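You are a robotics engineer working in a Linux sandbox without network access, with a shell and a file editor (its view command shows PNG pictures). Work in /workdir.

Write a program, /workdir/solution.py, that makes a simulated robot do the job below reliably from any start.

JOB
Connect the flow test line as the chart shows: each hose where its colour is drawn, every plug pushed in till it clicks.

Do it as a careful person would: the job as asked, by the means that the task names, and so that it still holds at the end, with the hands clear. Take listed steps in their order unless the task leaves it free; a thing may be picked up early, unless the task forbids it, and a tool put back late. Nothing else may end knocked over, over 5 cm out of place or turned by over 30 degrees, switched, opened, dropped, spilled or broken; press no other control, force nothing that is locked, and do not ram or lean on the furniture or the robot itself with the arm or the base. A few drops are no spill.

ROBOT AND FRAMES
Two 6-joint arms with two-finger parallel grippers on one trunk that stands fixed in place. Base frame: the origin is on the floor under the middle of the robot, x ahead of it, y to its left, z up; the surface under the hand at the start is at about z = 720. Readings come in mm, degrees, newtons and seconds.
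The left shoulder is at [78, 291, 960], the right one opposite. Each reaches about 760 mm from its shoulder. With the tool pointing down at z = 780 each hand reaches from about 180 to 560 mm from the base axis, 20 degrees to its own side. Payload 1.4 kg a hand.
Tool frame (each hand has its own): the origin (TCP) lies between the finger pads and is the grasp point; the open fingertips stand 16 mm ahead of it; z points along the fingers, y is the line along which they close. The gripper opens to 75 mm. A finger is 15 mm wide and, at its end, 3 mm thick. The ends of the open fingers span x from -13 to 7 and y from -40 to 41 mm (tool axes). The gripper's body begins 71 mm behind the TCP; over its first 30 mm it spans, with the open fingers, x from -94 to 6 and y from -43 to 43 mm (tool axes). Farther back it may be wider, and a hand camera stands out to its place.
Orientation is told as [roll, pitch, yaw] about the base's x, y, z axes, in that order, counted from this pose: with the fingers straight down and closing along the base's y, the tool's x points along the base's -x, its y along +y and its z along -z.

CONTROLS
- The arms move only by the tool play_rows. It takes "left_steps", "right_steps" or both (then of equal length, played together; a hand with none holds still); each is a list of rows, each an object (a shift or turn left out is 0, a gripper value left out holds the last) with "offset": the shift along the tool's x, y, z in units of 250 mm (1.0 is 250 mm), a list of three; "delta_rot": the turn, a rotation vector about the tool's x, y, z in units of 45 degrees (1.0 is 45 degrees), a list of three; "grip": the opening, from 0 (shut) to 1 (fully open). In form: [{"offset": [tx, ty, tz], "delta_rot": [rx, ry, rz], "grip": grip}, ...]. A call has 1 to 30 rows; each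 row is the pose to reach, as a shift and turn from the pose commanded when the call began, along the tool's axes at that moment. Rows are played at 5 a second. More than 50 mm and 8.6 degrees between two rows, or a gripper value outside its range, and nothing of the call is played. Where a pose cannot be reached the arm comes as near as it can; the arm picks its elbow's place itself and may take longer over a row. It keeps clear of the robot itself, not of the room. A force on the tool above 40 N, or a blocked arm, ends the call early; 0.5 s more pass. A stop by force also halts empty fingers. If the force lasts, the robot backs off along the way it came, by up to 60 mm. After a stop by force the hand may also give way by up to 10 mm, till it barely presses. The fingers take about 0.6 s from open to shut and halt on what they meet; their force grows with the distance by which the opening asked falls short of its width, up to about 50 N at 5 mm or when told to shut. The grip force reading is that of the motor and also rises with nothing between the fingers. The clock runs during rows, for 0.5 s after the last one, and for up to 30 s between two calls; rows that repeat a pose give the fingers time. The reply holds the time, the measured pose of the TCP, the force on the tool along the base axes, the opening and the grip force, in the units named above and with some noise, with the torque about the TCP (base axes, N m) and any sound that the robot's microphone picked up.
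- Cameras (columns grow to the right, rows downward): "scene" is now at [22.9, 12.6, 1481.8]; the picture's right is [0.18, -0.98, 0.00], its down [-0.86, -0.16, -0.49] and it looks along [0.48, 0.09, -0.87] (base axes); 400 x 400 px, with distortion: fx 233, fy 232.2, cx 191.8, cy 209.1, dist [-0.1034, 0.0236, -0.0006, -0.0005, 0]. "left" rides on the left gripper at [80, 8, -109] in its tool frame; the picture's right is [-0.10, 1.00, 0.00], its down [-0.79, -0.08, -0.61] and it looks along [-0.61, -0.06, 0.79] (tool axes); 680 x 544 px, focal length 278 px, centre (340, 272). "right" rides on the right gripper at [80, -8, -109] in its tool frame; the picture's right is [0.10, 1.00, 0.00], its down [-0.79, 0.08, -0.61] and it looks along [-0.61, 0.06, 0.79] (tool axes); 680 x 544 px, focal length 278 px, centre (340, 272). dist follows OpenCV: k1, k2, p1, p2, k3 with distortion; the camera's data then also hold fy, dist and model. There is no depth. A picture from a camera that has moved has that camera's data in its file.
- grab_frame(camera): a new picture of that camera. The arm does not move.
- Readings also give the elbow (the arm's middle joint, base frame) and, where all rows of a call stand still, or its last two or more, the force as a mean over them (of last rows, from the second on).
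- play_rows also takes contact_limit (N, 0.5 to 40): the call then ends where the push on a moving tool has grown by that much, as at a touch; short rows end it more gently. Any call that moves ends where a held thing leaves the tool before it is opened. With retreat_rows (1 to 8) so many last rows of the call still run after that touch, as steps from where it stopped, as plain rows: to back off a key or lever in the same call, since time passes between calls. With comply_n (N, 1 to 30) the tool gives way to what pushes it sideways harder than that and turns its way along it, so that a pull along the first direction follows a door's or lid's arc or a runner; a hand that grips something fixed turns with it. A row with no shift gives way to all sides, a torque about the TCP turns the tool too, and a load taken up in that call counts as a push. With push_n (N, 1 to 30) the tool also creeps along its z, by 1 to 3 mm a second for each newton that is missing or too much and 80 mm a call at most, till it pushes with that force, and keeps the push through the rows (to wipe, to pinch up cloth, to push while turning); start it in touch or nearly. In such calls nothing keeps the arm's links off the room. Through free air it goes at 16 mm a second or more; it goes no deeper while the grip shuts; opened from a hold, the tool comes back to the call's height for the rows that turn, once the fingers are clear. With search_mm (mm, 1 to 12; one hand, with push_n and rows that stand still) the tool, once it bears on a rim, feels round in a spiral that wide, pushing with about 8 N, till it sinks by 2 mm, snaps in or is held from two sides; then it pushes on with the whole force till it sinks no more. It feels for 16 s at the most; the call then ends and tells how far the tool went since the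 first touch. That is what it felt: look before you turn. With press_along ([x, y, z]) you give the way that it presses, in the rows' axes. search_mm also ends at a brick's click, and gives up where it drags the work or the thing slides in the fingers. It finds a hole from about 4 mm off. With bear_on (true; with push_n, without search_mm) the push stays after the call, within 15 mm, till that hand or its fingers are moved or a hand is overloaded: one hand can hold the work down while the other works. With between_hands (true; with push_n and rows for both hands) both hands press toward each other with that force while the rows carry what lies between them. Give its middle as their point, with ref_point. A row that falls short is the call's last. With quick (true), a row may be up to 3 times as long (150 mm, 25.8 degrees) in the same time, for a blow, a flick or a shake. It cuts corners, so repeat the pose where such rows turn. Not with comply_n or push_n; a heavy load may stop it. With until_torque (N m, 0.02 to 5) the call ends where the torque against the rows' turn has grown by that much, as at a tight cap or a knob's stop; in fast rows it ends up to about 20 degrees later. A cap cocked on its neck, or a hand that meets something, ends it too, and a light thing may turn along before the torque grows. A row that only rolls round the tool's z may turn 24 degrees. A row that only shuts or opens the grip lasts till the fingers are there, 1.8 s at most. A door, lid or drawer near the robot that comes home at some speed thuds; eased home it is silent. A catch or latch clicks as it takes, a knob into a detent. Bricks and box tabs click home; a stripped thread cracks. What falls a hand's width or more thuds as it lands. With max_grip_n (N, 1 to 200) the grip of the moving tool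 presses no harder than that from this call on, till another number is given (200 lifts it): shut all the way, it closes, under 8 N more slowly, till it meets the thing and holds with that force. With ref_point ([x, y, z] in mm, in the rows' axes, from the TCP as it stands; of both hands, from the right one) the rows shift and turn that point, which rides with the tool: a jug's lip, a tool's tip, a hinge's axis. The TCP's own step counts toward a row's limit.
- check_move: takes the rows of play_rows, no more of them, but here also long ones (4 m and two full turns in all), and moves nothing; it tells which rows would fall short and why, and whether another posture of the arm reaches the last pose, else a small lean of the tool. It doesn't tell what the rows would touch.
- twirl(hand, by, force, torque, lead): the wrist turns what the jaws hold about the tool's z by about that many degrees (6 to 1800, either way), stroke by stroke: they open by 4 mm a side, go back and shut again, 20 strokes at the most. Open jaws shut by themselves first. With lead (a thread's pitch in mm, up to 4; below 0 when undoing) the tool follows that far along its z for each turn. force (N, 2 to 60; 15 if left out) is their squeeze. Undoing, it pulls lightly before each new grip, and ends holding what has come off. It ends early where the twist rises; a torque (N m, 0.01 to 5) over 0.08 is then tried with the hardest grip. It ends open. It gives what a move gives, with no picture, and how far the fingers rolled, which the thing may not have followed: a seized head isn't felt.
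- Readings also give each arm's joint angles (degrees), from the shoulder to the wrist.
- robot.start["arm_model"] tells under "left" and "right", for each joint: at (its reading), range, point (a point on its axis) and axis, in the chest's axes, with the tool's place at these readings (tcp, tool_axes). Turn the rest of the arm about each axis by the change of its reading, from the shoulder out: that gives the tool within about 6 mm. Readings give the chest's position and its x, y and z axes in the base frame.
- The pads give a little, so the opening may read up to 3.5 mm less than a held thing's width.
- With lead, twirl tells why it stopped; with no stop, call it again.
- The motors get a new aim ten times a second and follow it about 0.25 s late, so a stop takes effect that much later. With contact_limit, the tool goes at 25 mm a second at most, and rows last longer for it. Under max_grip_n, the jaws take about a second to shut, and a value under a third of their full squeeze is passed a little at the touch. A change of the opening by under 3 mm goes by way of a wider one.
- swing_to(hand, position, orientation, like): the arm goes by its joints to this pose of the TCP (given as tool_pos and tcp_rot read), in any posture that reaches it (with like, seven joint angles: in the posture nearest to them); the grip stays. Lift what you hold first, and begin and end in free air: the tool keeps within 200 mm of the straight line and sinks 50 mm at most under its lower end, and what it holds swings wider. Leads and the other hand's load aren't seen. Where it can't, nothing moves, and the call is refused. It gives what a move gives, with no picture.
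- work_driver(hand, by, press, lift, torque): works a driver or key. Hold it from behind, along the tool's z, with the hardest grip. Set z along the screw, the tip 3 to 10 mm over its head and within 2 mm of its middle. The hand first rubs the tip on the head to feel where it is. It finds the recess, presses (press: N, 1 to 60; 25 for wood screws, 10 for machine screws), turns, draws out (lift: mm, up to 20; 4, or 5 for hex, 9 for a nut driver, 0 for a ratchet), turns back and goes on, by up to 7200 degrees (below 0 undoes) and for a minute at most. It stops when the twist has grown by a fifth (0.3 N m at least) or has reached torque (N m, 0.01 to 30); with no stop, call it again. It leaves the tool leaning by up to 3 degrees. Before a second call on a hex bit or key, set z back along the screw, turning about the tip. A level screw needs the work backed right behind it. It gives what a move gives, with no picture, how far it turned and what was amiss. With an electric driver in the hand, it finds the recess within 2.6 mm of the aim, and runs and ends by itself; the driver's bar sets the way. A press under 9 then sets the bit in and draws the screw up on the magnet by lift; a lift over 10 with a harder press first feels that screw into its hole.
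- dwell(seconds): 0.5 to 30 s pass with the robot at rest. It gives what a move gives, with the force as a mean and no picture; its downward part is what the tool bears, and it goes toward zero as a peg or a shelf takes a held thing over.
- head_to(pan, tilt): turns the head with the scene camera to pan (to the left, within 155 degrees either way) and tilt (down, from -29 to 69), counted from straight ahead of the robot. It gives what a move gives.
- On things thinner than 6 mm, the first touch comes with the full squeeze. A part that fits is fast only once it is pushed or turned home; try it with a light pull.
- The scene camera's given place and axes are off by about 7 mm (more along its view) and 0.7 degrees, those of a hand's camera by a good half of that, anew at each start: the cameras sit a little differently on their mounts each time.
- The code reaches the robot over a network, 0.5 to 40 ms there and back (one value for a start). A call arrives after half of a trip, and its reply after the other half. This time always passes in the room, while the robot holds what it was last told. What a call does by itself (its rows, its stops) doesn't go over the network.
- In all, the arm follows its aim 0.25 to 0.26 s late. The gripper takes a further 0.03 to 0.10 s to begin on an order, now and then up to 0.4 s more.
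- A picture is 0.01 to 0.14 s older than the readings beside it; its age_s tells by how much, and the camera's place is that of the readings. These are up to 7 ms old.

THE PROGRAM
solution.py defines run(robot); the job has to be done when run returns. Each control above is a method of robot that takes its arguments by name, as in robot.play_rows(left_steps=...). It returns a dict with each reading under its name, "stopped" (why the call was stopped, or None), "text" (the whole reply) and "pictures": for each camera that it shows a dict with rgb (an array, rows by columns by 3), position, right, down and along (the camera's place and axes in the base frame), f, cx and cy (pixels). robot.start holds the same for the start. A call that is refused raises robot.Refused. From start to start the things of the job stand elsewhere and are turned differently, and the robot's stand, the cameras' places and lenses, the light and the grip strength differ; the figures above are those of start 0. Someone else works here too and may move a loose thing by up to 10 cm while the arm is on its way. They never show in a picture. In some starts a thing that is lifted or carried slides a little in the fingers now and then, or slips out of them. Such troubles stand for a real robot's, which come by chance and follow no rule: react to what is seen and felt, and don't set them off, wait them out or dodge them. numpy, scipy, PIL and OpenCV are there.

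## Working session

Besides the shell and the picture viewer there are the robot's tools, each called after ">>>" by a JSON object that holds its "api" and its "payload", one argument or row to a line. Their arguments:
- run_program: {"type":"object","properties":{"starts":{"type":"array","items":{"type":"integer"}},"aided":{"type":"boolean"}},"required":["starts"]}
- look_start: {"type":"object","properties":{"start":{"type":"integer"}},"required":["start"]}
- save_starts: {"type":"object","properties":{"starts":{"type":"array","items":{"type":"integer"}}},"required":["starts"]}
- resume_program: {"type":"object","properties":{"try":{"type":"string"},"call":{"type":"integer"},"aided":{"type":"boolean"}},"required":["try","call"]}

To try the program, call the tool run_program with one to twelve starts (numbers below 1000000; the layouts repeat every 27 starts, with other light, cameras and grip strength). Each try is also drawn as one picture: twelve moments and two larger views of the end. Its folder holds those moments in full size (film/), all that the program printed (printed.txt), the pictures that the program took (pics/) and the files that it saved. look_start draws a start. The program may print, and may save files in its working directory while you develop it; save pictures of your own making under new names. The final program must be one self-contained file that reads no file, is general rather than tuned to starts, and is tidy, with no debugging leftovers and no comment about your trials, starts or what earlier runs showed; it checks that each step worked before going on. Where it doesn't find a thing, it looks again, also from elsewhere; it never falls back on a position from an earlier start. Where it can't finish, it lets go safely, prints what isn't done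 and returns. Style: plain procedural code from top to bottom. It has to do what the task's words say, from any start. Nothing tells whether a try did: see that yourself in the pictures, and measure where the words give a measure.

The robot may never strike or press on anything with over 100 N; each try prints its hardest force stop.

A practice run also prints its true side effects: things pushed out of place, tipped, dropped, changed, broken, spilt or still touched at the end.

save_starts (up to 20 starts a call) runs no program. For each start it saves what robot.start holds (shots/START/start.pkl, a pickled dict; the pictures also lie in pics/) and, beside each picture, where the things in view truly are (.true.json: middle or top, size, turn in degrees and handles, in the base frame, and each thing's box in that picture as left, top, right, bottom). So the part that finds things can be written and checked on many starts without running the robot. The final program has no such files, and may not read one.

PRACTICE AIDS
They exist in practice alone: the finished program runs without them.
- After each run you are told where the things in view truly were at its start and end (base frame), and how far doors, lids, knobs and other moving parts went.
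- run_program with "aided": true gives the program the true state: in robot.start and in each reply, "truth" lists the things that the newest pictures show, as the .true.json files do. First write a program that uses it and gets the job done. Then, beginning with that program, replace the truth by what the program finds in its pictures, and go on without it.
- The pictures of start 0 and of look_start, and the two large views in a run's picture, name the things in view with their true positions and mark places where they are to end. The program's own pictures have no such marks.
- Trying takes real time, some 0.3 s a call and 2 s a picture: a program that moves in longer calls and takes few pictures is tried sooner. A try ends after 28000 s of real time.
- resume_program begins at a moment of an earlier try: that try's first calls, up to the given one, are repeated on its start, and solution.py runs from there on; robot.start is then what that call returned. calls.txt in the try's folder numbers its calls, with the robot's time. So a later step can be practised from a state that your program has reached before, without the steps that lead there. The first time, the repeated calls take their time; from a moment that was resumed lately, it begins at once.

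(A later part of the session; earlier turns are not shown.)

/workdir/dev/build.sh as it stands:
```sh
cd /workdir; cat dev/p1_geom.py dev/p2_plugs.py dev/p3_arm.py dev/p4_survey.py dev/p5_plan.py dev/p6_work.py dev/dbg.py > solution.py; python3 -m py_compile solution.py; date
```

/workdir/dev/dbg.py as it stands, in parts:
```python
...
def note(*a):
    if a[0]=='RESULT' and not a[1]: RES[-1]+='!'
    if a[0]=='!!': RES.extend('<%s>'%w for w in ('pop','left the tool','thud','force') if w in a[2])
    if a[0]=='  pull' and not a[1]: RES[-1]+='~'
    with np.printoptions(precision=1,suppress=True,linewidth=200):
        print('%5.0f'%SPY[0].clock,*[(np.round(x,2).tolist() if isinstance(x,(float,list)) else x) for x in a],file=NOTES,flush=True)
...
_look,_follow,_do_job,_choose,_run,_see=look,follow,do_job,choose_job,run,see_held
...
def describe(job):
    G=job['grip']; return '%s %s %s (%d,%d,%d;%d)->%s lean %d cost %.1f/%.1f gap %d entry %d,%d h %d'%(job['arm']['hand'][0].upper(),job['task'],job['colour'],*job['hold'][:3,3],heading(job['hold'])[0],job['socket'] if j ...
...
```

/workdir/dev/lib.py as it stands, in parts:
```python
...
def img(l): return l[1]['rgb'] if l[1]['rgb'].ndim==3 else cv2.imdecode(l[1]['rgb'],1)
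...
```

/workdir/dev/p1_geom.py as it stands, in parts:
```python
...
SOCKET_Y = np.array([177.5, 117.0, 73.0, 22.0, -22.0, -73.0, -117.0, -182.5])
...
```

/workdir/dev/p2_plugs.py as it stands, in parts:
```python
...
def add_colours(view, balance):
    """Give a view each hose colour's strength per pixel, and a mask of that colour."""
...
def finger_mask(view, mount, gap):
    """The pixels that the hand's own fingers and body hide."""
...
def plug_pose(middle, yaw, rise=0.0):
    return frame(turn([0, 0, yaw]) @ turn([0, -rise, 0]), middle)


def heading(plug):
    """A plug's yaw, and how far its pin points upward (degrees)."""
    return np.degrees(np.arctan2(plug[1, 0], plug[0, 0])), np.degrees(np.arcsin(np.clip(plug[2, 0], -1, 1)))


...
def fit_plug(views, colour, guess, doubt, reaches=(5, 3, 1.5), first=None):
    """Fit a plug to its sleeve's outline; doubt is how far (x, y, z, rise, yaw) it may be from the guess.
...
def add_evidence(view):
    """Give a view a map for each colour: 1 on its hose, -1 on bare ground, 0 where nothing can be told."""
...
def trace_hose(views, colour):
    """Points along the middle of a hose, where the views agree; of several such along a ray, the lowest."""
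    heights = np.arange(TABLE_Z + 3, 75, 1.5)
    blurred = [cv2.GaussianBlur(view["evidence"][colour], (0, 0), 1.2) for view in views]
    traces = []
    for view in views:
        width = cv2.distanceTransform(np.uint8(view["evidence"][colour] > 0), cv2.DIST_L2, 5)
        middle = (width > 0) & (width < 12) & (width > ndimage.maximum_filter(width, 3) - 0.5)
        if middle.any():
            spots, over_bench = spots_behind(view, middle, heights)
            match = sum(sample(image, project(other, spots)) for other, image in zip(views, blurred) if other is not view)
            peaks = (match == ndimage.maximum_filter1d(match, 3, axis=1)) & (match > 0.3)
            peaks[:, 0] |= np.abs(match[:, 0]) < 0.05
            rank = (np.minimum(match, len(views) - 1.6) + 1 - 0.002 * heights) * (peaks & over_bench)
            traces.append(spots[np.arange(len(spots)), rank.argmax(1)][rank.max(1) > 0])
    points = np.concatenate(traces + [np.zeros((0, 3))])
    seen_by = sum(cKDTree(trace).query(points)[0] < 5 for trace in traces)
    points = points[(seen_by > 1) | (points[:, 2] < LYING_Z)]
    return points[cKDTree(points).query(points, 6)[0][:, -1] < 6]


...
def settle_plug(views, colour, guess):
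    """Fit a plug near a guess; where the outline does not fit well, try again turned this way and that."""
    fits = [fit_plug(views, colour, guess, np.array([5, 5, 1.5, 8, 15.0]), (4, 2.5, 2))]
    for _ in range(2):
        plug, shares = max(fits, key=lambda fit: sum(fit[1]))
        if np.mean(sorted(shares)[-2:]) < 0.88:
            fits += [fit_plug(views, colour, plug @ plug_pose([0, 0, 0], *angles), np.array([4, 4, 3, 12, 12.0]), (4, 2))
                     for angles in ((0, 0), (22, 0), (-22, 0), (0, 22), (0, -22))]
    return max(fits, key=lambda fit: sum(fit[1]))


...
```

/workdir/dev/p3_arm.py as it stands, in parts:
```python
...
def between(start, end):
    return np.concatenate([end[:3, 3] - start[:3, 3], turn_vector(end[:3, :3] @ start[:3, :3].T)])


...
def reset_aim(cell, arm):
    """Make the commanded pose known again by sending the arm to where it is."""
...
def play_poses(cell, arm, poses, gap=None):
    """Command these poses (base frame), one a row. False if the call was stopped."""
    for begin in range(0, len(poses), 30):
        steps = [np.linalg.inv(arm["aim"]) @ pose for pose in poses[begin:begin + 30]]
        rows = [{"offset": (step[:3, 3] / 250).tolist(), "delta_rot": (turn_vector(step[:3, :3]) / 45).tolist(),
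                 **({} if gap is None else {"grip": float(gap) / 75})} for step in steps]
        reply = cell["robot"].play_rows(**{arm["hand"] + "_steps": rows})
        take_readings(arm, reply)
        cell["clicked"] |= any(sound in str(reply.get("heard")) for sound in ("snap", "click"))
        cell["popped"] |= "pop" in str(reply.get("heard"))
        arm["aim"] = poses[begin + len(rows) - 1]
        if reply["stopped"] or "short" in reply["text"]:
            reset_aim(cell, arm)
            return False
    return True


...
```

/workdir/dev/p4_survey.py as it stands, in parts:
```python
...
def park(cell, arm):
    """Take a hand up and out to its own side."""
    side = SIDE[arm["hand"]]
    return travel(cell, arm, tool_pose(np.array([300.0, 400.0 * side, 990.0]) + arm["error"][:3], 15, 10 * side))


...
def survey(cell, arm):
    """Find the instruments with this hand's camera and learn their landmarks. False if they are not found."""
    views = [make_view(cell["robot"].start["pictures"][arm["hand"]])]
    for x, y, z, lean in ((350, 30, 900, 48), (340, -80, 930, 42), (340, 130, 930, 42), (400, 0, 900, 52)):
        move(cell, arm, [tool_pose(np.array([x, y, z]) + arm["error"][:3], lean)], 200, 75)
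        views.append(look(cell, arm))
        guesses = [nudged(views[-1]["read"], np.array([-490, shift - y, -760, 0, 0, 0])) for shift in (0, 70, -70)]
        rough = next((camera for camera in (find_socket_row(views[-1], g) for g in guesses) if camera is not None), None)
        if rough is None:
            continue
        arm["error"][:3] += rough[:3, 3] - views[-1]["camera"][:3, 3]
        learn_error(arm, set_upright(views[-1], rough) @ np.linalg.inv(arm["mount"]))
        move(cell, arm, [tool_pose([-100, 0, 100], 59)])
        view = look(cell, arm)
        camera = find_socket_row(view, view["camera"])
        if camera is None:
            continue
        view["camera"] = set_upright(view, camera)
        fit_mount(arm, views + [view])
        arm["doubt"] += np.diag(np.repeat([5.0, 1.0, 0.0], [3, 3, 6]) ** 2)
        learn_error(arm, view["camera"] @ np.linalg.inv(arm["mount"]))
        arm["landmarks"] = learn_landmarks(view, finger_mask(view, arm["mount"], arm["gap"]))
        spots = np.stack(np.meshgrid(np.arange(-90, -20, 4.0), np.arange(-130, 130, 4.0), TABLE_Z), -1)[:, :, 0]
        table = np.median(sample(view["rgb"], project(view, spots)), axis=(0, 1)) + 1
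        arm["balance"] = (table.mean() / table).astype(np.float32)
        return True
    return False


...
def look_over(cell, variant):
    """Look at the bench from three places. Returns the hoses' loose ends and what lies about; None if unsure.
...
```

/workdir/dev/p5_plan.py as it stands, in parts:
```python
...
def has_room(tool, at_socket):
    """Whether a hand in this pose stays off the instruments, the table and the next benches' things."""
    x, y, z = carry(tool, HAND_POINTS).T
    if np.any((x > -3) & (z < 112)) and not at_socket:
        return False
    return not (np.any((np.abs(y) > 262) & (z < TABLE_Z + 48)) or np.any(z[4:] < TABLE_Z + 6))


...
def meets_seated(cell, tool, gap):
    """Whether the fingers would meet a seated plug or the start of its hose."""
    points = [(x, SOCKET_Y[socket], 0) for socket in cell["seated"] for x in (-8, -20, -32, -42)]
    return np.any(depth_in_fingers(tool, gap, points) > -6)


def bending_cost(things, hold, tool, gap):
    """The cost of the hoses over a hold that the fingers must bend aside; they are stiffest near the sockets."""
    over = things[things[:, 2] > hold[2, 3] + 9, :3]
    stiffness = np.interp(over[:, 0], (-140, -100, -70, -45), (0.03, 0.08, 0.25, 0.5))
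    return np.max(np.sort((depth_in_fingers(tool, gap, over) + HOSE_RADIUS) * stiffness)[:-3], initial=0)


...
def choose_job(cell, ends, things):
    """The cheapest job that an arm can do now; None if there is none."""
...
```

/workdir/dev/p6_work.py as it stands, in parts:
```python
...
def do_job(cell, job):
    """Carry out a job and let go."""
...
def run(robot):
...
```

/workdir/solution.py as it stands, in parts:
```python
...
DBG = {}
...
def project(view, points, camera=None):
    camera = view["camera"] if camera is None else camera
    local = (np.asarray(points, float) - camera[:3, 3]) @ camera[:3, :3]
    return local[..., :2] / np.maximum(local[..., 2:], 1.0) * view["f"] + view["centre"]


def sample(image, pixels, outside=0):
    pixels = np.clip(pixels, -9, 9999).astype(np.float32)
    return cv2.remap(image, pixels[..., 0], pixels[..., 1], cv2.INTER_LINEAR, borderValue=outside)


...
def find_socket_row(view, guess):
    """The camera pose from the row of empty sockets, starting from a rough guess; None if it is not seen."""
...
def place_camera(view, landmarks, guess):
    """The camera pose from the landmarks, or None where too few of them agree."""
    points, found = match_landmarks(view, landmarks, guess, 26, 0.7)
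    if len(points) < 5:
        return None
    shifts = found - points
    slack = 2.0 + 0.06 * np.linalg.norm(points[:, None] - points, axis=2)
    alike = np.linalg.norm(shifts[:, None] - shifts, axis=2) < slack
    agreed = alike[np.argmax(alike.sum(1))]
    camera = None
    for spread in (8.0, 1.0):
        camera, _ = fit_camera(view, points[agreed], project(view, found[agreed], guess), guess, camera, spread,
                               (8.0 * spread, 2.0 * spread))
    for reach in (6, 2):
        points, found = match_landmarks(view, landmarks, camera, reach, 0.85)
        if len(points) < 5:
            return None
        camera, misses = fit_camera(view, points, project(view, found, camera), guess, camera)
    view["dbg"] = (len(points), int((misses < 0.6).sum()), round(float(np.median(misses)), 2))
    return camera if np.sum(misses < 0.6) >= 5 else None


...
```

```bash
cd /workdir/dev; cat p5_plan.py
```

```text
# ---------------------------------------------------------------- choosing what to do next

HAND_POINTS = np.array([(x, y * side, z) for x, y, z in (
    (-3.5, 15, 15.5), (-24, 20, -7), (-44, 30, -28), (-74, 36, -48), (-94, 50, -58), (-94, 50, -100),
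    (9, 50, -58), (9, 50, -100), (97, 22, -103), (97, 22, -133), (-85, 40, -190)) for side in (1, -1)])
HAND_BALLS = np.array([(80, 0, -120, 24), (-44, 0, -165, 52), (-44, 0, -235, 52)])
ROBOT_BEAM = ((-200, -500, 805), (160, 500, 890))


def has_room(tool, at_socket):
    """Whether a hand in this pose stays off the instruments, the table and the next benches' things."""
    x, y, z = carry(tool, HAND_POINTS).T
    if np.any((x > -3) & (z < 112)) and not at_socket:
        return False
    return not (np.any((np.abs(y) > 262) & (z < TABLE_Z + 48)) or np.any(z[4:] < TABLE_Z + 6))


def is_clear(arm, joints, at_socket):
    """Whether the hand has room at these joints, keeps off the robot and the other hand, and can move on."""
    if not has_room(true_pose(arm, joints), at_socket):
        return False
    balls = carry(read_pose(arm, joints)[0], HAND_BALLS[:, :3])
    off_beam = np.linalg.norm(balls - np.clip(balls, *ROBOT_BEAM), axis=1) > HAND_BALLS[:, 3]
    in_range = np.all((joints > arm["limits"][0] + 4) & (joints < arm["limits"][1] - 4)) and joints[2] > 25
    return off_beam.all() and in_range and np.all(balls[:, 1] * SIDE[arm["hand"]] > -230)


def depth_in_fingers(tool, gap, points):
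    """How far each point lies inside the outline of the two fingers and the space between them."""
    x, y, z = carry(np.linalg.inv(tool), np.reshape(points, (-1, 3))).T
    front = np.interp(z, (-58, -28, -7, 15.5), (-94, -44, -24, -3.5))
    thickness = np.interp(z, (-58, -28, -7, 15.5), (30, 18, 8, 3))
    return np.min([16 - z, 8 - x, x - front, gap / 2 + thickness - np.abs(y)], axis=0)


def meets_seated(cell, tool, gap):
    """Whether the fingers would meet a seated plug or the start of its hose."""
    points = [(x, SOCKET_Y[socket], 0) for socket in cell["seated"] for x in (-8, -20, -32, -42)]
    return np.any(depth_in_fingers(tool, gap, points) > -6)


def bending_cost(things, hold, tool, gap):
    """The cost of the hoses over a hold that the fingers must bend aside; they are stiffest near the sockets."""
    over = things[things[:, 2] > hold[2, 3] + 9, :3]
    stiffness = np.interp(over[:, 0], (-140, -100, -70, -45), (0.03, 0.08, 0.25, 0.5))
    return np.max(np.sort((depth_in_fingers(tool, gap, over) + HOSE_RADIUS) * stiffness)[:-3], initial=0)


def grip_pose(lean, middle, yaw, low):
    """The tool's pose in a plug's frame, with the fingers' ends about x = middle and low under the axis."""
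    tool = tool_pose((middle, 0, -low) - turn([0, 0, yaw])[:, 0] * 5, lean, yaw)
    return shifted(tool, -tool[:3, :3] @ (FINGER[0, 0], 0, FINGER[0, 1]))


def things_about(things, colour, hold):
    """The places (in the frame of a hold on a plug or hose) and radii of the other things near it."""
    x, y, z = carry(np.linalg.inv(plug_pose(hold[:3, 3], heading(hold)[0])), things[:, :3]).T
    along, *across = carry(np.linalg.inv(hold), things[:, :3]).T
    own = (things[:, 4] == COLOURS.index(colour)) & (np.hypot(*across) < np.clip(0.4 * np.abs(along), 4, 25))
    return np.column_stack([x, y, z, things[:, 3]])[~own & (np.hypot(x, y) < 130)]


def finger_room(about, middle, low):
    """For fingers at x = middle: the cost of what they may pinch, their opening and their shift aside."""
    x, y, z, radius = about[(np.abs(about[:, 0] - middle) < 8 + about[:, 3] / 2) & (about[:, 2] < 13)].T
    cost, faces = 0.0, []
    for side in (1, -1):
        near = (y * side > 4) & (z + radius > -low - 3)
        faces.append(np.clip(np.min(y[near] * side - radius[near] - 5, initial=99), 9.5, 14))
        weights = np.clip((z + radius + low) / 2, 0.5, 5)
        cost += np.max(weights[near] * np.clip((15 - y[near] * side) / 4, 0, 1), initial=0) + (14 - faces[-1]) / 9
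    return cost, faces[0] + faces[1], (faces[0] - faces[1]) / 2


def ways_past(about, hold):
    """The shifts from a hold to where it can be come at and lifted past overhanging hoses, with their costs."""
    ways = []
    for dx in (20, 0, -20, -40):
        for dy in (0, 18, -18, 36, -36):
            x, y, z = (about[:, :3] - (dx, dy, 0)).T
            over_plug = (z > 5) & (x > -18) & (x < 29) & (np.abs(y) < np.where(x < 8, 20, 12))
            over_hose = (z > 1) & (x > -70) & (x <= -18) & (np.abs(y) < 8)
            cost = min(over_plug.sum(), 4) + 4 * np.any(about[over_plug, 3] > HOSE_RADIUS)
            cost += 0.15 * min(over_hose.sum(), 4) + np.hypot(dx, dy) / 30
            ways.append((cost, turn([0, 0, heading(hold)[0]]) @ (dx, dy, 0)))
    return sorted(ways, key=lambda way: way[0])[:4]


def way_in(job):
    """The poses down to the grasp: high, hovering, just over the hold beside it and above it, and at it."""
    grasp = job["hold"] @ shifted(job["grip"], [0, job["aside"], 0])
    entry = shifted(grasp, job["entry"])
    hover = shifted(entry, [0, 0, 38])
    return [raised(hover, job["height"] + 25), hover, shifted(entry, [0, 0, 16]), shifted(grasp, [0, 0, 16]), grasp]


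def way_out(job, tool, held):
    """The poses that take a held plug out from under other hoses, up and over to its spot; a hose is just drawn."""
    slid = shifted(tool, job["entry"] + (0, 0, 4))
    end = job["spot"] @ np.linalg.inv(held)
    if job["task"] == "draw":
        return [shifted(tool, [0, 0, 4]), end]
    above = shifted(end, [-20 if job["task"] == "connect" else 0, 0, 0])
    return [slid, raised(slid, job["height"]), raised(above, job["height"]), end]


def can_go(job, poses):
    path = joint_path(job["arm"], poses, 200)
    return path is not None and all(is_clear(job["arm"], joints, job["task"] == "press") for joints in path)


def can_finish(job):
    """Whether the arm can go on from the grasp to the end of the job."""
    if job["task"] == "press":
        return True
    poses = way_in(job)
    poses += way_out(job, poses[-1], np.linalg.inv(job["grip"]))
    last = shifted(seated_pose(job["socket"]), [8, 0, 0]) @ job["grip"] if job["task"] == "connect" else poses[-1]
    joints = solve_joints(job["arm"], last, job["arm"]["joints"])
    return joints is not None and is_clear(job["arm"], joints, job["task"] == "connect") and can_go(job, poses)


def sockets_of(cell, colour):
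    return [socket for socket, drawn in enumerate(cell["chart"]) if drawn == colour]


def turn_costs(cell, ends):
    """For each hose, how badly taking it next buries the loose plugs; a hose that is begun comes first."""
    def burial(colour, plug):
        places, (x, y) = SOCKET_Y[sockets_of(cell, colour)], plug[:2, 3]
        covered = abs(y - places.mean()) < np.interp(x, (-160, -60), (40, np.ptp(places) / 2 + 25))
        return covered * np.interp(x, (-190, -170, -90, -50), (0, 1, 1.5, 4))

    colours, costs = sorted({end["colour"] for end in ends}), {}
    for order in itertools.permutations(colours) if colours else ():
        total = sum(burial(colour, end["plug"]) for end in ends for colour in order[:order.index(end["colour"])])
        costs[order[0]] = min(total, costs.get(order[0], total))
    return {colour: -8 if cell["seated"] & set(sockets_of(cell, colour)) else cost - min(costs.values())
            for colour, cost in costs.items()}


def socket_cost(ends, end, socket):
    """How awkward it is, for the plug at the hose's other end too, to take this one to the socket."""
    (x, y), goal = end["plug"][:2, 3], SOCKET_Y[socket]
    cost = abs(y - goal) / 300
    for other_x, other_y in [other["plug"][:2, 3] for other in ends if other["colour"] == end["colour"] and other is not end]:
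        cost += max(np.hypot(other_x, other_y - goal) - 230, 0) / 60 + np.clip(other_x - x, -30, 30) / 60
        cost += 0.7 * ((other_y - y) * (other_y - goal) < 0) + 0.7 * (abs(other_y - goal) < 25)
    return cost


def spot_costs(cell, things, end, places, yaws):
    """How hard it would be to take up this end's plug at each of these places (x, y) and yaws."""
    foreign = things[:, 4] != COLOURS.index(end["colour"])
    apart = np.linalg.norm(things[:, :3] - end["plug"][:3, 3], axis=1)
    others = things[foreign | (things[:, 3] > HOSE_RADIUS) & (apart > 20) | (things[:, 2] > -22) & (apart > 50)]
    ways = np.column_stack([np.cos(np.radians(yaws)), np.sin(np.radians(yaws))])
    room = np.min([cKDTree(others[:, :2]).query(places + ways * x)[0] for x in (-20, -5, 15)], axis=0)
    way = np.linalg.norm(places - end["plug"][:2, 3], axis=1)
    nearest = max(350 + cell["arms"][0]["error"][0], -150)
    costs = np.maximum(30 - room, 0) / 10 + way / 120 + np.maximum(25 - way, 0) / 20
    costs += np.abs(places - np.clip(places, (nearest, -180), (-85, 180))).sum(1) / 15 + np.abs(yaws) / 50
    for socket in cell["seated"] & set(sockets_of(cell, end["colour"])):
        costs += np.maximum(np.abs(places[:, 1] - SOCKET_Y[socket]) - 130, 0) / 20
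    return costs


def spots_to_lay(cell, things, end):
    """Poses to lay a plug down in, with their costs."""
    places = np.mgrid[-155:-60:15, -180:181:15].reshape(2, -1).T
    spots = []
    for yaw in (0, 25, -25, 55, -55, 80, -80):
        costs = spot_costs(cell, things, end, places, np.full(len(places), yaw))
        spots += [(costs[k], plug_pose([*places[k], LYING_Z + 2], yaw)) for k in np.argsort(costs)[:7:3]]
    return spots


def spots_to_draw(cell, things, end, index):
    """Poses to draw this point of the hose to, so that the plug trails to a better place, with their costs."""
    hold, plug = end["hose"][index], end["plug"][:2, 3]
    goals = hold[:2, 3] + np.mgrid[-90:91:15, -90:91:15].reshape(2, -1).T
    chord, lengths = plug - hold[:2, 3], np.linalg.norm(plug - goals, axis=1) + 1e-6
    yaws = np.degrees(np.arctan2(*(plug - goals).T[::-1]))
    turns = (yaws - np.degrees(np.arctan2(*chord[::-1])) + 180) % 360 - 180
    costs = spot_costs(cell, things, end, goals + (plug - goals) * np.linalg.norm(chord) / lengths[:, None], yaws)
    costs += 99 * (lengths < np.linalg.norm(chord) + 25) + np.abs(turns) / 60
    for socket in cell["seated"] & set(sockets_of(cell, end["colour"])):
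        costs += 99 * (np.linalg.norm(goals - (-35, SOCKET_Y[socket]), axis=1) > 250 - 10 * index)
    standing = cKDTree(things[(things[:, 4] != COLOURS.index(end["colour"])) | (things[:, 3] > HOSE_RADIUS), :2])
    for share in np.linspace(0.2, 1, 5):
        costs += 0.8 * (standing.query(goals * share + hold[:2, 3] * (1 - share))[0] < 12) * (1.4 - share)
    return [(costs[k], plug_pose([*goals[k], hold[2, 3] + 4], heading(hold)[0] + turns[k]))
            for k in np.argsort(costs)[:7:3] if costs[k] < 99]


def jobs_for(cell, ends, things, end):
    """What can be done with a loose end, each way with its cost.

    The tasks: connect its plug; press it home, where it sticks in its socket; lay it down somewhere better;
    or draw it there by its hose."""
    plug, options = end["plug"], []
    for socket in set(sockets_of(cell, end["colour"])) - cell["seated"] if end["seen"] else ():
        task = "press" if np.linalg.norm(plug[:3, 3] - seated_pose(socket)[:3, 3]) < 10 else "connect"
        spots = [(socket_cost(ends, end, socket) - 9 * (task == "press"), shifted(seated_pose(socket), [-26, 0, 25]))]
        options += [(task, socket, plug, spots, (lean, -1, 0, 5), (lean - 42) / 7) for lean in (42, 49)]
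    if end["seen"]:
        spots = spots_to_lay(cell, things, end)
        options += [("lay", None, plug, spots, (lean, middle, yaw, 2.5), 4.5 + abs(lean - 15) / 40 + abs(middle) / 15)
                    for lean in (15, 35, -10) for middle in (0, 7, -7, -18) for yaw in (0, 180)]
    for index, hold in list(enumerate(end["hose"]))[1:12]:
        spots, low = spots_to_draw(cell, things, end, index), min(hold[2, 3] - TABLE_Z, 6)
        options += [("draw", None, hold, spots, (lean, 0, yaw, low), 4.5 + abs(lean - 15) / 40 + abs(index - 4) / 8)
                    for lean in (15, 30, 0, -15) for yaw in (0, 180)]
    tried = [job for job in cell["tried"] if job["colour"] == end["colour"]
             and np.linalg.norm(job["plug"][:3, 3] - plug[:3, 3]) < 20]
    jobs, last = [], None
    for task, socket, hold, spots, grip, cost in options:
        if hold is not last:
            last, about = hold, things_about(things, end["colour"], hold)
            ways = ways_past(about, hold)
        crowding, gap, aside = finger_room(about, grip[1], grip[3])
        job = {"task": task, "socket": socket, "colour": end["colour"], "plug": plug, "hold": hold,
               "grip": grip_pose(*grip), "gap": gap, "aside": aside}
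        cost += crowding + abs(heading(hold @ plug_pose([0, 0, 0], grip[2]))[0]) / 120
        for other in [other for other in tried if other["task"] == task]:
            cost += 2.4 if np.linalg.norm(between(other["hold"] @ other["grip"], hold @ job["grip"])) < 12 else 1.2
        if has_room(hold @ job["grip"], task == "press") and not meets_seated(cell, hold @ job["grip"], gap):
            for way_cost, entry in [(0, np.zeros(3))] if task == "press" else ways:
                jobs += [{**job, "arm": arm, "entry": entry, "spots": spots, "cost": cost + way_cost}
                         for arm in cell["arms"]]
    return jobs


def choose_job(cell, ends, things):
    """The cheapest job that an arm can do now; None if there is none."""
    heights = np.sort(things[np.abs(things[:, 1]) < 230, 2])
    height = np.clip(np.max(heights[:-10], initial=0) + 32, 35, 100)
    turns, choices = turn_costs(cell, ends), []
    for job in [job for end in ends for job in jobs_for(cell, ends, things, end)]:
        job["height"] = height
        for cost, spot in job["spots"]:
            own_side = SIDE[job["arm"]["hand"]] * ((job["hold"][1, 3] + 2 * spot[1, 3]) / 3 - job["arm"]["error"][1])
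            choices.append((turns[job["colour"]] + job["cost"] + cost - own_side / 600, job, spot))
    for cost, job, spot in sorted(choices, key=lambda choice: choice[0]):
        if "in reach" not in job:
            job["in reach"] = not meets_seated(cell, way_in(job)[2], job["gap"]) and can_go(job, way_in(job))
        if job["in reach"] and can_finish({**job, "spot": spot}):
            return {**job, "spot": spot, "total": cost}
    return None
```

```bash
cd /workdir/dev; cat p6_work.py dbg.py
```

```text
# ---------------------------------------------------------------- the work

PUSHES = (13, 25, 29, 32)  # N
EMPTY_GAP = 2.0


def check_hold(cell, job):
    """From just above it, see that the job's plug or hose is still there, and place a plug more exactly."""
    view, colour = look(cell, job["arm"]), job["colour"]
    if job["task"] == "draw":
        strip = carry(job["hold"], [[(x, y, 0) for x in (-5, 0, 5) for y in range(-7, 8)]])
        return sample(view["evidence"][colour], project(view, strip)).max() >= 0
    plug, shares = fit_plug([view], colour, job["hold"], np.array([2, 3, 0.7, 2, 5]) * (1 if view["placed"] else 2))
    note("hover", shares, between(job["hold"], plug))
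    if shares[0] > 0.45:
        job["hold"] = plug
    sleeve = carry(job["hold"], [[(x, y, 2) for x in (-8, 0, 8) for y in (-4, 0, 4)]])
    return np.mean(sample(view["evidence"][colour], project(view, sleeve))) > -0.15 or shares[0] > 0.7


def pick_up(cell, job):
    """Come down on the job's hold and grip it. Returns its pose in the tool's frame; None if that failed."""
    arm = job["arm"]
    if not (move(cell, arm, way_in(job)[:2], gap=job["gap"]) and check_hold(cell, job)):
        return None
    poses = way_in(job)
    for stage in (poses[2:4], poses[4:]):
        if not creep(cell, arm, stage, 45):
            return None
        if np.linalg.norm(between(true_pose(arm), stage[-1])[:3]) > 2:
            creep(cell, arm, stage[-1:])
        note("down", between(true_pose(arm), stage[-1]))
        if np.linalg.norm(between(true_pose(arm), stage[-1])[:3]) > 10:
            return None
    set_gap(cell, arm, 0)
    note("gap", arm["gap"])
    if not (arm["gap"] > EMPTY_GAP if job["socket"] is None else 12 < arm["gap"] < 15.5):
        return None
    held = np.linalg.inv(true_pose(arm)) @ job["hold"]
    return frame(job["grip"][:3, :3].T, held[:3, 3] * (1, 0, 1))


def carry_over(cell, job, held):
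    """Take what is held to the job's spot, in short legs in case a hose catches. False if it did not get there."""
    arm = job["arm"]
    poses = way_out(job, true_pose(arm), held)
    leg = poses[:1]
    for start, end in zip(poses, poses[1:]):
        count = int(np.linalg.norm(between(start, end)[:3]) / 100) + 1
        for k in range(count):
            leg.append(nudged(start, between(start, end) * (k + 1) / count))
            if not move(cell, arm, leg, 100) or arm["gap"] < EMPTY_GAP:
                return False
            leg = []
    return True


def see_held(cell, arm, colour, held):
    """Where the plug now sits between the fingers, by its sleeve's front rim; None if it is not seen there."""
    view = {**look(cell, arm), "camera": arm["mount"]}
    view["covered"][colour][:int(project(view, held[:3, 3])[1])] = 1
    fits = [fit_plug([view], colour, held, np.array([2, 1, 2, 6, 1.5]), (3, 2, 1.2), held @ plug_pose([0, 0, z], 0))
            for z in (0, -4, 4, -8, 8)]
    plug, shares = max(fits, key=lambda fit: fit[1][0] - 0.01 * np.linalg.norm(between(held, fit[0])))
    note("held", between(np.eye(4), np.linalg.inv(held) @ plug), shares)
    return plug if shares[0] > 0.3 else None


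def pin_place(arm, held, socket):
    """How deep the pin is in the socket, and how far it is off to the left and above."""
    return carry(true_pose(arm) @ held, [PIN_END, 0, 0]) - (0, SOCKET_Y[socket], 0)


def push(cell, arm, socket, forces, ahead=0.0):
    """Push along the socket's axis with these forces (N), one after the other."""
    joints = solve_joints(arm, shifted(true_pose(arm), [ahead, 0, 0]), arm["joints"])
    joints = arm["joints"] if joints is None else joints
    point = np.array([0, SOCKET_Y[socket], 0])
    return play(cell, arm, [pressing(arm, joints, point, np.array([force, 0.0, 0.0])) for force in forces])


def enter_socket(cell, arm, held, socket):
    """Line the pin up and bring it in till it meets resistance. False if it could not be lined up."""
    def advance(depth):
        return creep(cell, arm, [plug_pose([depth - PIN_END, SOCKET_Y[socket], 0], 0) @ np.linalg.inv(held)])

    if not (advance(-14) and advance(-9)):
        return False
    look(cell, arm)
    for depth in (-6, -4.5, -3, -2, -1):
        if not advance(depth):
            return False
        note("  line", depth, pin_place(arm, held, socket))
        if np.linalg.norm(pin_place(arm, held, socket)[1:]) < 1:
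            break
    for depth in (0, 3, 6, 9):
        if not advance(depth):
            return False
        note("  in", depth, pin_place(arm, held, socket))
        if pin_place(arm, held, socket)[0] < depth - 2.5:
            break
    return np.linalg.norm(pin_place(arm, held, socket)[1:]) < 4


def push_home(cell, arm, held, socket):
    """Push ever harder till the plug clicks, then try it with a light pull. True if it is fast."""
    cell["clicked"] = False
    push(cell, arm, socket, [1, 2, 3, 4, 5, 6], 2)
    depths = []
    for force in PUSHES:
        depth, *aside = pin_place(arm, held, socket)
        note("  push", force, pin_place(arm, held, socket))
        on_the_rim = len(depths) == 2 and depth < min(depths[1] + 0.6, 7)
        if cell["clicked"] or on_the_rim or np.hypot(*aside) > 4.5:
            break
        depths.append(depth)
        push(cell, arm, socket, [*np.arange(force, 6, -2.5)[::-1], force, *np.arange(force, 6, -4), 4, 3], 1)
    depth = pin_place(arm, held, socket)[0]
    if cell["clicked"]:
        push(cell, arm, socket, [0, -2, -4])
    fast = cell["clicked"] and pin_place(arm, held, socket)[0] > depth - 6
    note("  pull", cell["clicked"], depth, pin_place(arm, held, socket))
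    push(cell, arm, socket, [0])
    return fast


def plug_in(cell, job, held):
    """Put the held plug in its socket and push it home, in up to three goes. True if it is fast."""
    arm, socket = job["arm"], job["socket"]
    inside, seen = job["task"] == "press", held
    for _ in range(3):
        if not inside:
            seen = see_held(cell, arm, job["colour"], held)
        if seen is None or arm["gap"] < EMPTY_GAP:
            return False
        if (inside or enter_socket(cell, arm, seen, socket)) and push_home(cell, arm, seen, socket):
            return True
        move(cell, arm, [shifted(true_pose(arm), [-30, 0, 0])], 40)
        inside = pin_place(arm, seen, socket)[0] > -2
        if not inside:
            move(cell, arm, [job["spot"] @ np.linalg.inv(seen)], 60)
    return inside and job["hold"][0, 3] > SEATED_X


def let_go(cell, arm, held=None):
    """Open the fingers and draw back; a plug that is still held in the air is first laid on the table."""
    if held is not None and (true_pose(arm) @ held)[0, 3] < -PIN_END - 2:
        set_gap(cell, arm, 0)
        plug = true_pose(arm) @ held
        back = shifted(true_pose(arm), [min(-85 - plug[0, 3], 0), 0, 0])
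        if arm["gap"] > EMPTY_GAP and move(cell, arm, [back], 50):
            move(cell, arm, [shifted(back, [0, 0, LYING_Z + 8 - plug[2, 3]])], 80)
    set_gap(cell, arm, max(arm["gap"], 25))
    move(cell, arm, [shifted(true_pose(arm), [-6, 0, 30])], 80)


def do_job(cell, job):
    """Carry out a job and let go."""
    held = pick_up(cell, job)
    worked = held is not None and (job["task"] == "press" or carry_over(cell, job, held))
    if worked and job["socket"] is not None:
        worked = plug_in(cell, job, held)
        if worked:
            cell["seated"].add(job["socket"])
    let_go(cell, job["arm"], None if worked or job["task"] == "draw" else held)
    note("RESULT", worked)


def connect_line(cell):
    """Plug by plug, till the pictures show all eight seated or nothing more can be done."""
    vain = 0
    for _ in range(45):
        seen = look_over(cell, vain)
        if seen is not None and len(cell["seated"]) == len(SOCKET_Y):
            return
        job = None if seen is None else choose_job(cell, *seen)
        if job is None:
            vain += 1
            if vain > 5:
                return
            park(cell, cell["arms"][1])
            continue
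        vain = 0
        for arm in cell["arms"]:
            if arm is not job["arm"]:
                park(cell, arm)
        cell["tried"].append(job)
        do_job(cell, job)
        cell["arms"].sort(key=lambda arm: arm is not job["arm"])


def run(robot):
    arms = [new_arm(robot.start, hand) for hand in HANDS]
    cell = {"robot": robot, "arms": arms, "chart": None, "seated": set(), "tried": [],
            "clicked": False, "popped": False}
    for arm in arms:
        reset_aim(cell, arm)
    park(cell, arms[0])
    found = survey(cell, arms[1])
    park(cell, arms[1])
    if found and survey(cell, arms[0]):
        cell["chart"] = find_chart(cell)
    if cell["chart"]:
        for arm in arms:
            set_gap(cell, arm, 25)
        connect_line(cell)
    for arm in arms:
        park(cell, arm)
    if not cell["chart"]:
        print("Not done: the instruments or their chart were not found, so no hose is connected.")
    for socket, colour in enumerate(cell["chart"] or ()):
        if socket not in cell["seated"]:
            print(f"Not done: the {colour} plug is not seated in socket {socket + 1} from the left.")


import pickle, traceback
LOG=[]; NOTES=open('notes.txt','w'); SPY=[None]
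def note(*a):
    if a[0]=='RESULT' and not a[1]: RES[-1]+='!'
    if a[0]=='!!': RES.extend('<%s>'%w for w in ('pop','left the tool','thud','force') if w in a[2])
    if a[0]=='  pull' and not a[1]: RES[-1]+='~'
    with np.printoptions(precision=1,suppress=True,linewidth=200):
        print('%5.0f'%SPY[0].clock,*[(np.round(x,2).tolist() if isinstance(x,(float,list)) else x) for x in a],file=NOTES,flush=True)
class Spy:
    def __init__(s,r): s.r=r; s.start=r.start; s.Refused=r.Refused; s.truth=None; s.last=None; s.clock=0; s.n=0
    def __getattr__(s,n):
        def f(**k):
            s.n+=1
            try: r=getattr(s.r,n)(**k)
            except s.Refused as e: note('!! refused',n,str(e)); raise
            if n=='grab_frame': s.truth=r.get('truth')
            else: s.last=r; s.clock=r.get('clock',s.clock)
            x=[l for l in r['text'].split('\n') if not l.startswith(('clock','left_','right_','chest','head pan','left joints','right joints','stops so'))]
            if x and n!='grab_frame': note('!!',n,'; '.join(x))
            return r
        return f
_look,_follow,_do_job,_choose,_run,_see=look,follow,do_job,choose_job,run,see_held
def look(cell,arm):
    pre=true_pose(arm); v=_look(cell,arm); tag=traceback.extract_stack()[-2].name
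    note('pic',len(LOG),tag,arm['hand'],v.get('dbg'),between(pre,true_pose(arm))[:3])
    LOG.append((tag,{k:(cv2.imencode('.png',v[k].astype(np.uint8))[1] if k=='rgb' else v[k]) for k in ('rgb','camera','f','centre','placed')},arm['mount'],arm['gap'],arm['balance'],cell['robot'].truth)); return v
MOVES=[]; STATES=[]; HELD=[]
def follow(cell,arm,path,gap=None):
    q0=arm['joints']; w0=arm['way']; ok=_follow(cell,arm,path,gap); st=traceback.extract_stack()
    MOVES.append((st[-2].name,st[-3].name,arm['hand'],q0,np.array(path),w0,arm['way'],arm['trim'],arm['joints'],arm['motors']))
    if not ok: note('!! follow failed',st[-3].name,path[-1]-arm['joints'])
    return ok
def choose_job(cell,loose,things):
    STATES.append(pickle.dumps((len(LOG),{k:v for k,v in cell.items() if k!='robot'},loose,things)))
    job=_choose(cell,loose,things)
    note('SCENE',len(STATES)-1,'call',SPY[0].n,'seated',tuple(sorted(cell['seated'])),' '.join('%s%s(%d,%d,%d;%d,%d)'%(e['colour'][0],'' if e['seen'] else '?',*e['plug'][:3,3],*heading(e['plug'])) for e in loose))
    return job
def see_held(cell,arm,colour,held):
    r=_see(cell,arm,colour,held); HELD.append((len(LOG)-1,colour,held,r))
    if r is not None and cell['robot'].truth:
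        Q=true_pose(arm)@r; g=[t for t in sum([l[5] for l in LOG],[]) if t['name']=='guard sleeve'][0]['centre']; o=np.array([g[0]-31,g[1]-302.5,760])
        t=min([t for t in cell['robot'].truth if 'hose plug' in t['name']],key=lambda t:np.linalg.norm(t['centre']-o-Q[:3,3]),default=None)
        if t: note('   vs truth',Q[:3,3]-(t['centre']-o),heading(Q)[1]-(t['tilt']-90))
    return r
def describe(job):
    G=job['grip']; return '%s %s %s (%d,%d,%d;%d)->%s lean %d cost %.1f/%.1f gap %d entry %d,%d h %d'%(job['arm']['hand'][0].upper(),job['task'],job['colour'],*job['hold'][:3,3],heading(job['hold'])[0],job['socket'] if job['socket'] is not None else '(%d,%d;%d)'%(*job['spot'][:2,3],heading(job['spot'])[0]),round(np.degrees(np.arcsin(-G[2,0]))),job['cost'],job['total'],job['gap'],*job['entry'][:2],job['height'])+(' flip' if G[1,1]<0 else '')
def do_job(cell,job):
    note('JOB',describe(job)); RES.append('%s%s'%(job['colour'][0],job['task'][0].upper() if job['socket'] is None else job['socket'])); _do_job(cell,job)
RES=[]
def run(robot):
    SPY[0]=Spy(robot)
    try: _run(SPY[0])
    finally: pickle.dump((LOG,MOVES,STATES,HELD),open('log.pkl','wb')); print(' '.join(RES))
```

```bash
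cd /workdir/dev; cat t24.py; cat t22.py; cat lib.py; ls /workdir /workdir/runs 2>/dev/null | head -80
```

```text
exec(open('/workdir/dev/lib.py').read())
ok=[];bad=[]
for f in [f for a in sys.argv[1:] for f in sorted(glob.glob('runs/%s*'%a))]:
    S=[pickle.loads(s) for s in pickle.load(open(f+'/log.pkl','rb'))[2]]; res=['True' in l for l in open(f+'/notes.txt') if 'RESULT' in l]
    for a,b in zip(S,S[1:]):
        k=len(a[1]['tried'])
        if len(b[1]['tried'])>k:
            j=b[1]['tried'][k]; (ok if res[k] else bad).append(bending_cost(a[3],j['hold'],j['hold']@j['grip'],j['gap']))
print(len(ok),np.sort(ok)[-25:]); print(np.sort(bad))
exec(open('/workdir/dev/lib.py').read()); d=open('/workdir/dev/dbg.py').read(); exec(d[d.index('def describe'):d.index('def do_job')])
L,M,S,H=pickle.load(open('runs/%s/log.pkl'%sys.argv[1],'rb'))
for s in map(int,sys.argv[2:]):
    n,cell,_,_=pickle.loads(S[s]); old='popped' not in cell
    if old: cell.update(tried=[],popped=False)
    V=[{'placed':False}]+[mk(l) for l in L[n-2:n]] if old else [mk(l) for l in L[n-3:n]]
    travel=lambda *a:0; look=lambda *a:V.pop(0)
    t=time.time(); ends,things=look_over(cell,0); t1=time.time(); job=choose_job(cell,ends,things)
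    print(s,' '.join('%s%s(%d,%d,%d;%d,%d)%d'%(e['colour'][0],'' if e['seen'] else '?',*e['plug'][:3,3],*heading(e['plug']),len(e['hose'])) for e in ends)); print('    ',{k[0]:round(float(v),1) for k,v in turn_costs(cell,ends).items()},job and describe(job),'%.1f %.1f s'%(t1-t,time.time()-t1))
import pickle,sys,time,glob,os
for p in ('p1_geom','p2_plugs','p3_arm','p4_survey','p5_plan','p6_work'):
    if os.path.exists('/workdir/dev/%s.py'%p): exec(compile(open('/workdir/dev/%s.py'%p).read(),p,'exec'))
np.set_printoptions(precision=1,suppress=True,linewidth=170)
RGB={'red':(255,0,0),'yellow':(200,160,0),'green':(0,150,0),'blue':(0,80,255)}
def mk(l):
    v=dict(l[1]); v['rgb']=img(l).astype(np.float32); v['grey']=v['rgb'].mean(2); v['hidden']=finger_mask(v,l[2],l[3]); add_colours(v,l[4]); add_evidence(v); return v
def topview(H,P):
    im=np.full((330,600,3),255,np.uint8); px=lambda p:(int(300-p[1]),int(10-p[0]))
    for c in H:
        for p in H[c]:
            k=np.clip((p[2]+37)/60,0,1); cv2.circle(im,px(p),1+int(k*4),tuple(int(a*(1-k*.8)) for a in RGB[c]),-1)
    for c in P:
        for T in P[c]: cv2.polylines(im,[np.array([px(p) for p in carry(T,[(-13,-7,0),(13,-7,0),(23,0,0),(13,7,0),(-13,7,0)])])],True,(255,0,255),1)
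    return im
def grid(ims,cols,out='pics/m.png',s=1):
    h=max(i.shape[0] for i in ims); w=max(i.shape[1] for i in ims); W=np.zeros((h*((len(ims)-1)//cols+1),w*cols,3),np.uint8)
    for k,i in enumerate(ims): W[h*(k//cols):h*(k//cols)+i.shape[0],w*(k%cols):w*(k%cols)+i.shape[1]]=i
    cv2.imwrite('/workdir/'+out,cv2.resize(W[...,::-1],None,fx=s,fy=s,interpolation=cv2.INTER_AREA if s<1 else cv2.INTER_CUBIC))

def img(l): return l[1]['rgb'] if l[1]['rgb'].ndim==3 else cv2.imdecode(l[1]['rgb'],1)
def note(*a): print(*a)
/workdir:
__pycache__
dev
pics
runs
shots
solution.py
start0

/workdir/runs:
002_start1
004_start0
005_start0
006_start0
006_start4
007_start0
008_start0
009_start0
010_start1
010_start19
010_start23
010_start7
011_start4
012_start0
012_start1
012_start19
013_start0
013_start19
013_start20
013_start7
014_start29
014_start33
014_start38
014_start44
014_start48
014_start50
014_start51
014_start52
```

```bash
cd /workdir/dev; cp -r /workdir/dev /workdir/dev_014 2>/dev/null; python3 - <<'E'
import re
def sub(f,a,b,n=1):
    s=open(f).read(); assert s.count(a)>=1,(f,a); 
    if n==1: assert s.count(a)==1,(f,a,s.count(a))
    open(f,'w').write(s.replace(a,b))
# bending cost
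sub('p5_plan.py','''        cost += crowding + abs(heading(hold @ plug_pose([0, 0, 0], grip[2]))[0]) / 120
        for other in [other for other in tried if other["task"] == task]:
            cost += 2.4 if np.linalg.norm(between(other["hold"] @ other["grip"], hold @ job["grip"])) < 12 else 1.2
        if has_room(hold @ job["grip"], task == "press") and not meets_seated(cell, hold @ job["grip"], gap):
''','''        grasp = hold @ job["grip"]
        cost += crowding + bending_cost(things, hold, grasp, gap)
        cost += abs(heading(hold @ plug_pose([0, 0, 0], grip[2]))[0]) / 120
        for other in [other for other in tried if other["task"] == task]:
            cost += 2.4 if np.linalg.norm(between(other["hold"] @ other["grip"], grasp)) < 12 else 1.2
        if has_room(grasp, task == "press") and not meets_seated(cell, grasp, gap):
''')
sub('p5_plan.py','HAND_BALLS = np.array([(80, 0, -120, 24), (-44, 0, -165, 52), (-44, 0, -235, 52)])','HAND_BALLS = np.array([(80, 0, -120, 30), (-44, 0, -165, 58), (-44, 0, -235, 58)])')
# heading -> yaw only
sub('p2_plugs.py','''    """A plug's yaw, and how far its pin points upward (degrees)."""
    return np.degrees(np.arctan2(plug[1, 0], plug[0, 0])), np.degrees(np.arcsin(np.clip(plug[2, 0], -1, 1)))''','''    return np.degrees(np.arctan2(plug[1, 0], plug[0, 0]))''')
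s=open('p5_plan.py').read(); s=s.replace('heading(hold)[0]','heading(hold)').replace('grip[2]))[0])','grip[2])))'); open('p5_plan.py','w').write(s)
s=open('dbg.py').read(); s=s.replace('heading(','heading2(').replace('def describe(job):','def describe(job):',1); s=s.replace("def do_job(cell,job):","def heading2(p): return heading(p),np.degrees(np.arcsin(np.clip(p[2,0],-1,1)))\ndef do_job(cell,job):")
s=s.replace("job['socket'])); _do_job(cell,job)","job['socket'])); return _do_job(cell,job)")
open('dbg.py','w').write(s)
s=open('t22.py').read(); open('t22.py','w').write(s.replace('heading(','heading2('))
# refused
sub('p3_arm.py','''        reply = cell["robot"].play_rows(**{arm["hand"] + "_steps": rows})
''','''        try:
            reply = cell["robot"].play_rows(**{arm["hand"] + "_steps": rows})
        except cell["robot"].Refused:
            reset_aim(cell, arm)
            return False
''')
sub('p3_arm.py','{"grip": float(gap) / 75}','{"grip": min(float(gap) / 75, 1.0)}')
sub('p6_work.py','''    """Carry out a job and let go."""''','''    """Carry out a job and let go. True if it worked."""''')
sub('p6_work.py','''    note("RESULT", worked)
''','''    note("RESULT", worked)
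    return worked
''')
s=open('p6_work.py').read(); a=s.index('    vain = 0\n    for _ in range(45)'); b=s.index('def run(robot)')
s=s[:a]+'''    setbacks = 0
    for _ in range(50):
        seen = look_over(cell, setbacks)
        if seen is not None and len(cell["seated"]) == len(SOCKET_Y) or setbacks > 11:
            return
        job = None if seen is None else choose_job(cell, *seen)
        if job is not None:
            cell["tried"].append(job)
            cell["arms"].sort(key=lambda arm: arm is not job["arm"])
        worked = park(cell, cell["arms"][1]) and job is not None and do_job(cell, job)
        setbacks = 0 if worked else setbacks + 1


'''+s[b:]
open('p6_work.py','w').write(s)
E
grep -n "heading" p*.py; grep -n "heading" *.py | grep -v "^p[0-9]" | cut -c1-60 | head -20; awk 'length>120{print FILENAME": "FNR": "length}' p*.py
```

```text
p2_plugs.py:52:def heading(plug):
p5_plan.py:59:    x, y, z = carry(np.linalg.inv(plug_pose(hold[:3, 3], heading(hold))), things[:, :3]).T
p5_plan.py:87:            ways.append((cost, turn([0, 0, heading(hold)]) @ (dx, dy, 0)))
p5_plan.py:194:    return [(costs[k], plug_pose([*goals[k], hold[2, 3] + 4], heading(hold) + turns[k]))
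p5_plan.py:228:        cost += abs(heading(hold @ plug_pose([0, 0, 0], grip[2]))) / 120
dbg.py:38:    note('SCENE',len(STATES)-1,'call',SPY[0].n,'se
dbg.py:45:        if t: note('   vs truth',Q[:3,3]-(t['centr
dbg.py:48:    G=job['grip']; return '%s %s %s (%d,%d,%d;%d)-
dbg.py:49:def heading2(p): return heading(p),np.degrees(np.a
e4.py:51:            print('  held',between(np.eye(4),np.lin
e5.py:52:            print('  held',between(np.eye(4),np.lin
e5.py:56:        def st(tag): print(tag,robot.last['clock'],
e6.py:55:            print('  held',between(np.eye(4),np.lin
e6.py:56:        def st(tag): print(tag,robot.last['clock'],
t15.py:16:            if job is None: print('   none',c,p[:3
t15.py:17:            if len(sub)>1 or job['cost']>2: print(
t19.py:19:                p=P[np.argmin(d)]; dy=(heading(p)[
t19.py:20:                if abs(dy)>10 or good[-1][3]<5: ou
t20.py:8:        T=plug_pose(p,yaw,g); F,sh=fit_plug(V,c,T,n
t22.py:9:    print(s,' '.join('%s%s(%d,%d,%d;%d,%d)%d'%(e['c
t23.py:9:        if r is not None: out.append('%+.0f/%+.0f/%
t7.py:26:    P,sh=fit_plug([V[i] for i in (1,2,3,6,7,8,9,10)
t7.py:28:        t0=time.time(); Q,sh=fit_plug([V[i]],c,nudg
t8.py:24:        P,sh=fit_plug(VV,t['name'].split()[0],tp(t)
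p2_plugs.py: 160: 122
p2_plugs.py: 222: 121
p4_survey.py: 46: 121
p5_plan.py: 148: 126
```

```bash
cd /workdir/dev; python3 - <<'E'
def sub(f,a,b):
    s=open(f).read(); assert s.count(a)==1,(f,a,s.count(a))
    open(f,'w').write(s.replace(a,b))
sub('p2_plugs.py','''            match = sum(sample(image, project(other, spots)) for other, image in zip(views, blurred) if other is not view)
''','''            match = sum(sample(image, project(other, spots))
                        for other, image in zip(views, blurred) if other is not view)
''')
sub('p2_plugs.py','''            fits += [fit_plug(views, colour, plug @ plug_pose([0, 0, 0], *angles), np.array([4, 4, 3, 12, 12.0]), (4, 2))
                     for angles in ((0, 0), (22, 0), (-22, 0), (0, 22), (0, -22))]
''','''            for angles in ((0, 0), (22, 0), (-22, 0), (0, 22), (0, -22)):
                turned = plug @ plug_pose([0, 0, 0], *angles)
                fits.append(fit_plug(views, colour, turned, np.array([4, 4, 3, 12, 12.0]), (4, 2)))
''')
sub('p4_survey.py','''        rough = next((camera for camera in (find_socket_row(views[-1], g) for g in guesses) if camera is not None), None)
''','''        cameras = (find_socket_row(views[-1], guess) for guess in guesses)
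        rough = next((camera for camera in cameras if camera is not None), None)
''')
sub('p5_plan.py','''    for other_x, other_y in [other["plug"][:2, 3] for other in ends if other["colour"] == end["colour"] and other is not end]:
''','''    for other in [other for other in ends if other["colour"] == end["colour"] and other is not end]:
        other_x, other_y = other["plug"][:2, 3]
''')
E
cat > final.py <<'E'
import re
s=''.join(open('/workdir/dev/%s.py'%p).read() for p in ('p1_geom','p2_plugs','p3_arm','p4_survey','p5_plan','p6_work'))
s=''.join(l for l in s.splitlines(True) if not l.strip().startswith(('note(','DBG','view["dbg"]')))
s=s.replace(', "total": cost}','}')
assert not re.search(r'note\(|DBG|dbg|truth|pickle|open\(',s)
compile(s,'solution','exec'); open('/workdir/solution.py','w').write(s); print(len(s.splitlines()),'lines')
E
cat > rot.py <<'E'

_lo=look_over
def look_over(cell,v): return _lo(cell,len(STATES)+1)
E
bash build.sh; cat rot.py >> ../solution.py; cd ..; python3 dev/t22.py 014_start29 0 3 5 | cut -c1-260
python3 - <<'E'
exec(open('/workdir/dev/lib.py').read())
L,M,S,H=pickle.load(open('runs/014_start29/log.pkl','rb'))
n,cell,_,_=pickle.loads(S[3])
for mode in ('grey','black','noise','onecolour'):
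    V=[]
    for l in L[n-3:n]:
        v=dict(l[1]); im=img(l).astype(np.float32)
        if mode=='grey': im=np.repeat(im.mean(2,keepdims=True),3,2)
        if mode=='black': im=im*0
        if mode=='noise': im=np.clip(im+np.random.randn(*im.shape)*14,0,255).astype(np.float32)
        if mode=='onecolour' and V: im=np.repeat(im.mean(2,keepdims=True),3,2)
        v['rgb']=im; v['grey']=im.mean(2); v['hidden']=finger_mask(v,l[2],l[3]); add_colours(v,l[4]); add_evidence(v); V.append(v)
    print(mode,place_camera(V[0],cell['arms'][0]['landmarks'],V[0]['camera']) is not None)
    travel=lambda *a:0; look=lambda *a:V.pop(0)
    c=dict(cell,seated=set(cell['seated'])); t=time.time(); ends,things=look_over(c,0); job=choose_job(c,ends,things)
    print(len(ends),things.shape,c['seated'],job and job['task'],time.time()-t)
E
```

```text
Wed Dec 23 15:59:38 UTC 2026
0 r(-76,17,-32;13,-5)32 r(-87,-7,-30;-18,6)32 y(-99,-152,-32;-9,0)12 y(-107,-207,-31;-9,-1)10 g(-78,-36,-32;-5,-3)14 g(-83,-92,-32;-5,-1)16 b(-87,162,-32;21,-4)32 b(-76,107,-32;20,-4)32
     {'b': 2.2, 'g': 0.0, 'r': 0.1, 'y': 7.1} R connect green (-83,-92,-32;-5)->6 lean 42 cost 0.0/-0.0 gap 28 entry 0,0 h 35 0.8 0.7 s
3 r(-77,17,-32;14,-5)32 r(-87,-6,-31;-16,4)32 y(-107,-207,-31;-10,-1)10 y(-98,-152,-31;-9,0)11 b(-69,177,-32;39,-9)32
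     {'b': -8.0, 'r': 0.0, 'y': 3.9} R connect blue (-69,177,-32;39)->5 lean 42 cost 0.3/-6.9 gap 28 entry 0,0 h 35 0.9 0.5 s
5 r(-22,7,-32;-28,0)32 y(-107,-207,-31;-9,0)9 y(-99,-152,-32;-12,-2)12
     {'r': -8.0, 'y': 4.0} L draw red (-94,50,-32;-33)->(-184,125;-38) lean 30 cost 5.9/-0.3 gap 28 entry -16,10 h 35 0.7 0.4 s
grey True
0 (0, 5) set() None 0.10044670104980469
black False
0 (0, 5) set() None 0.09690999984741211
noise True
5 (3539, 5) {2, 6, 7} connect 1.770019292831421
onecolour True
0 (10, 5) {6, 7} None 0.21136879920959473
```

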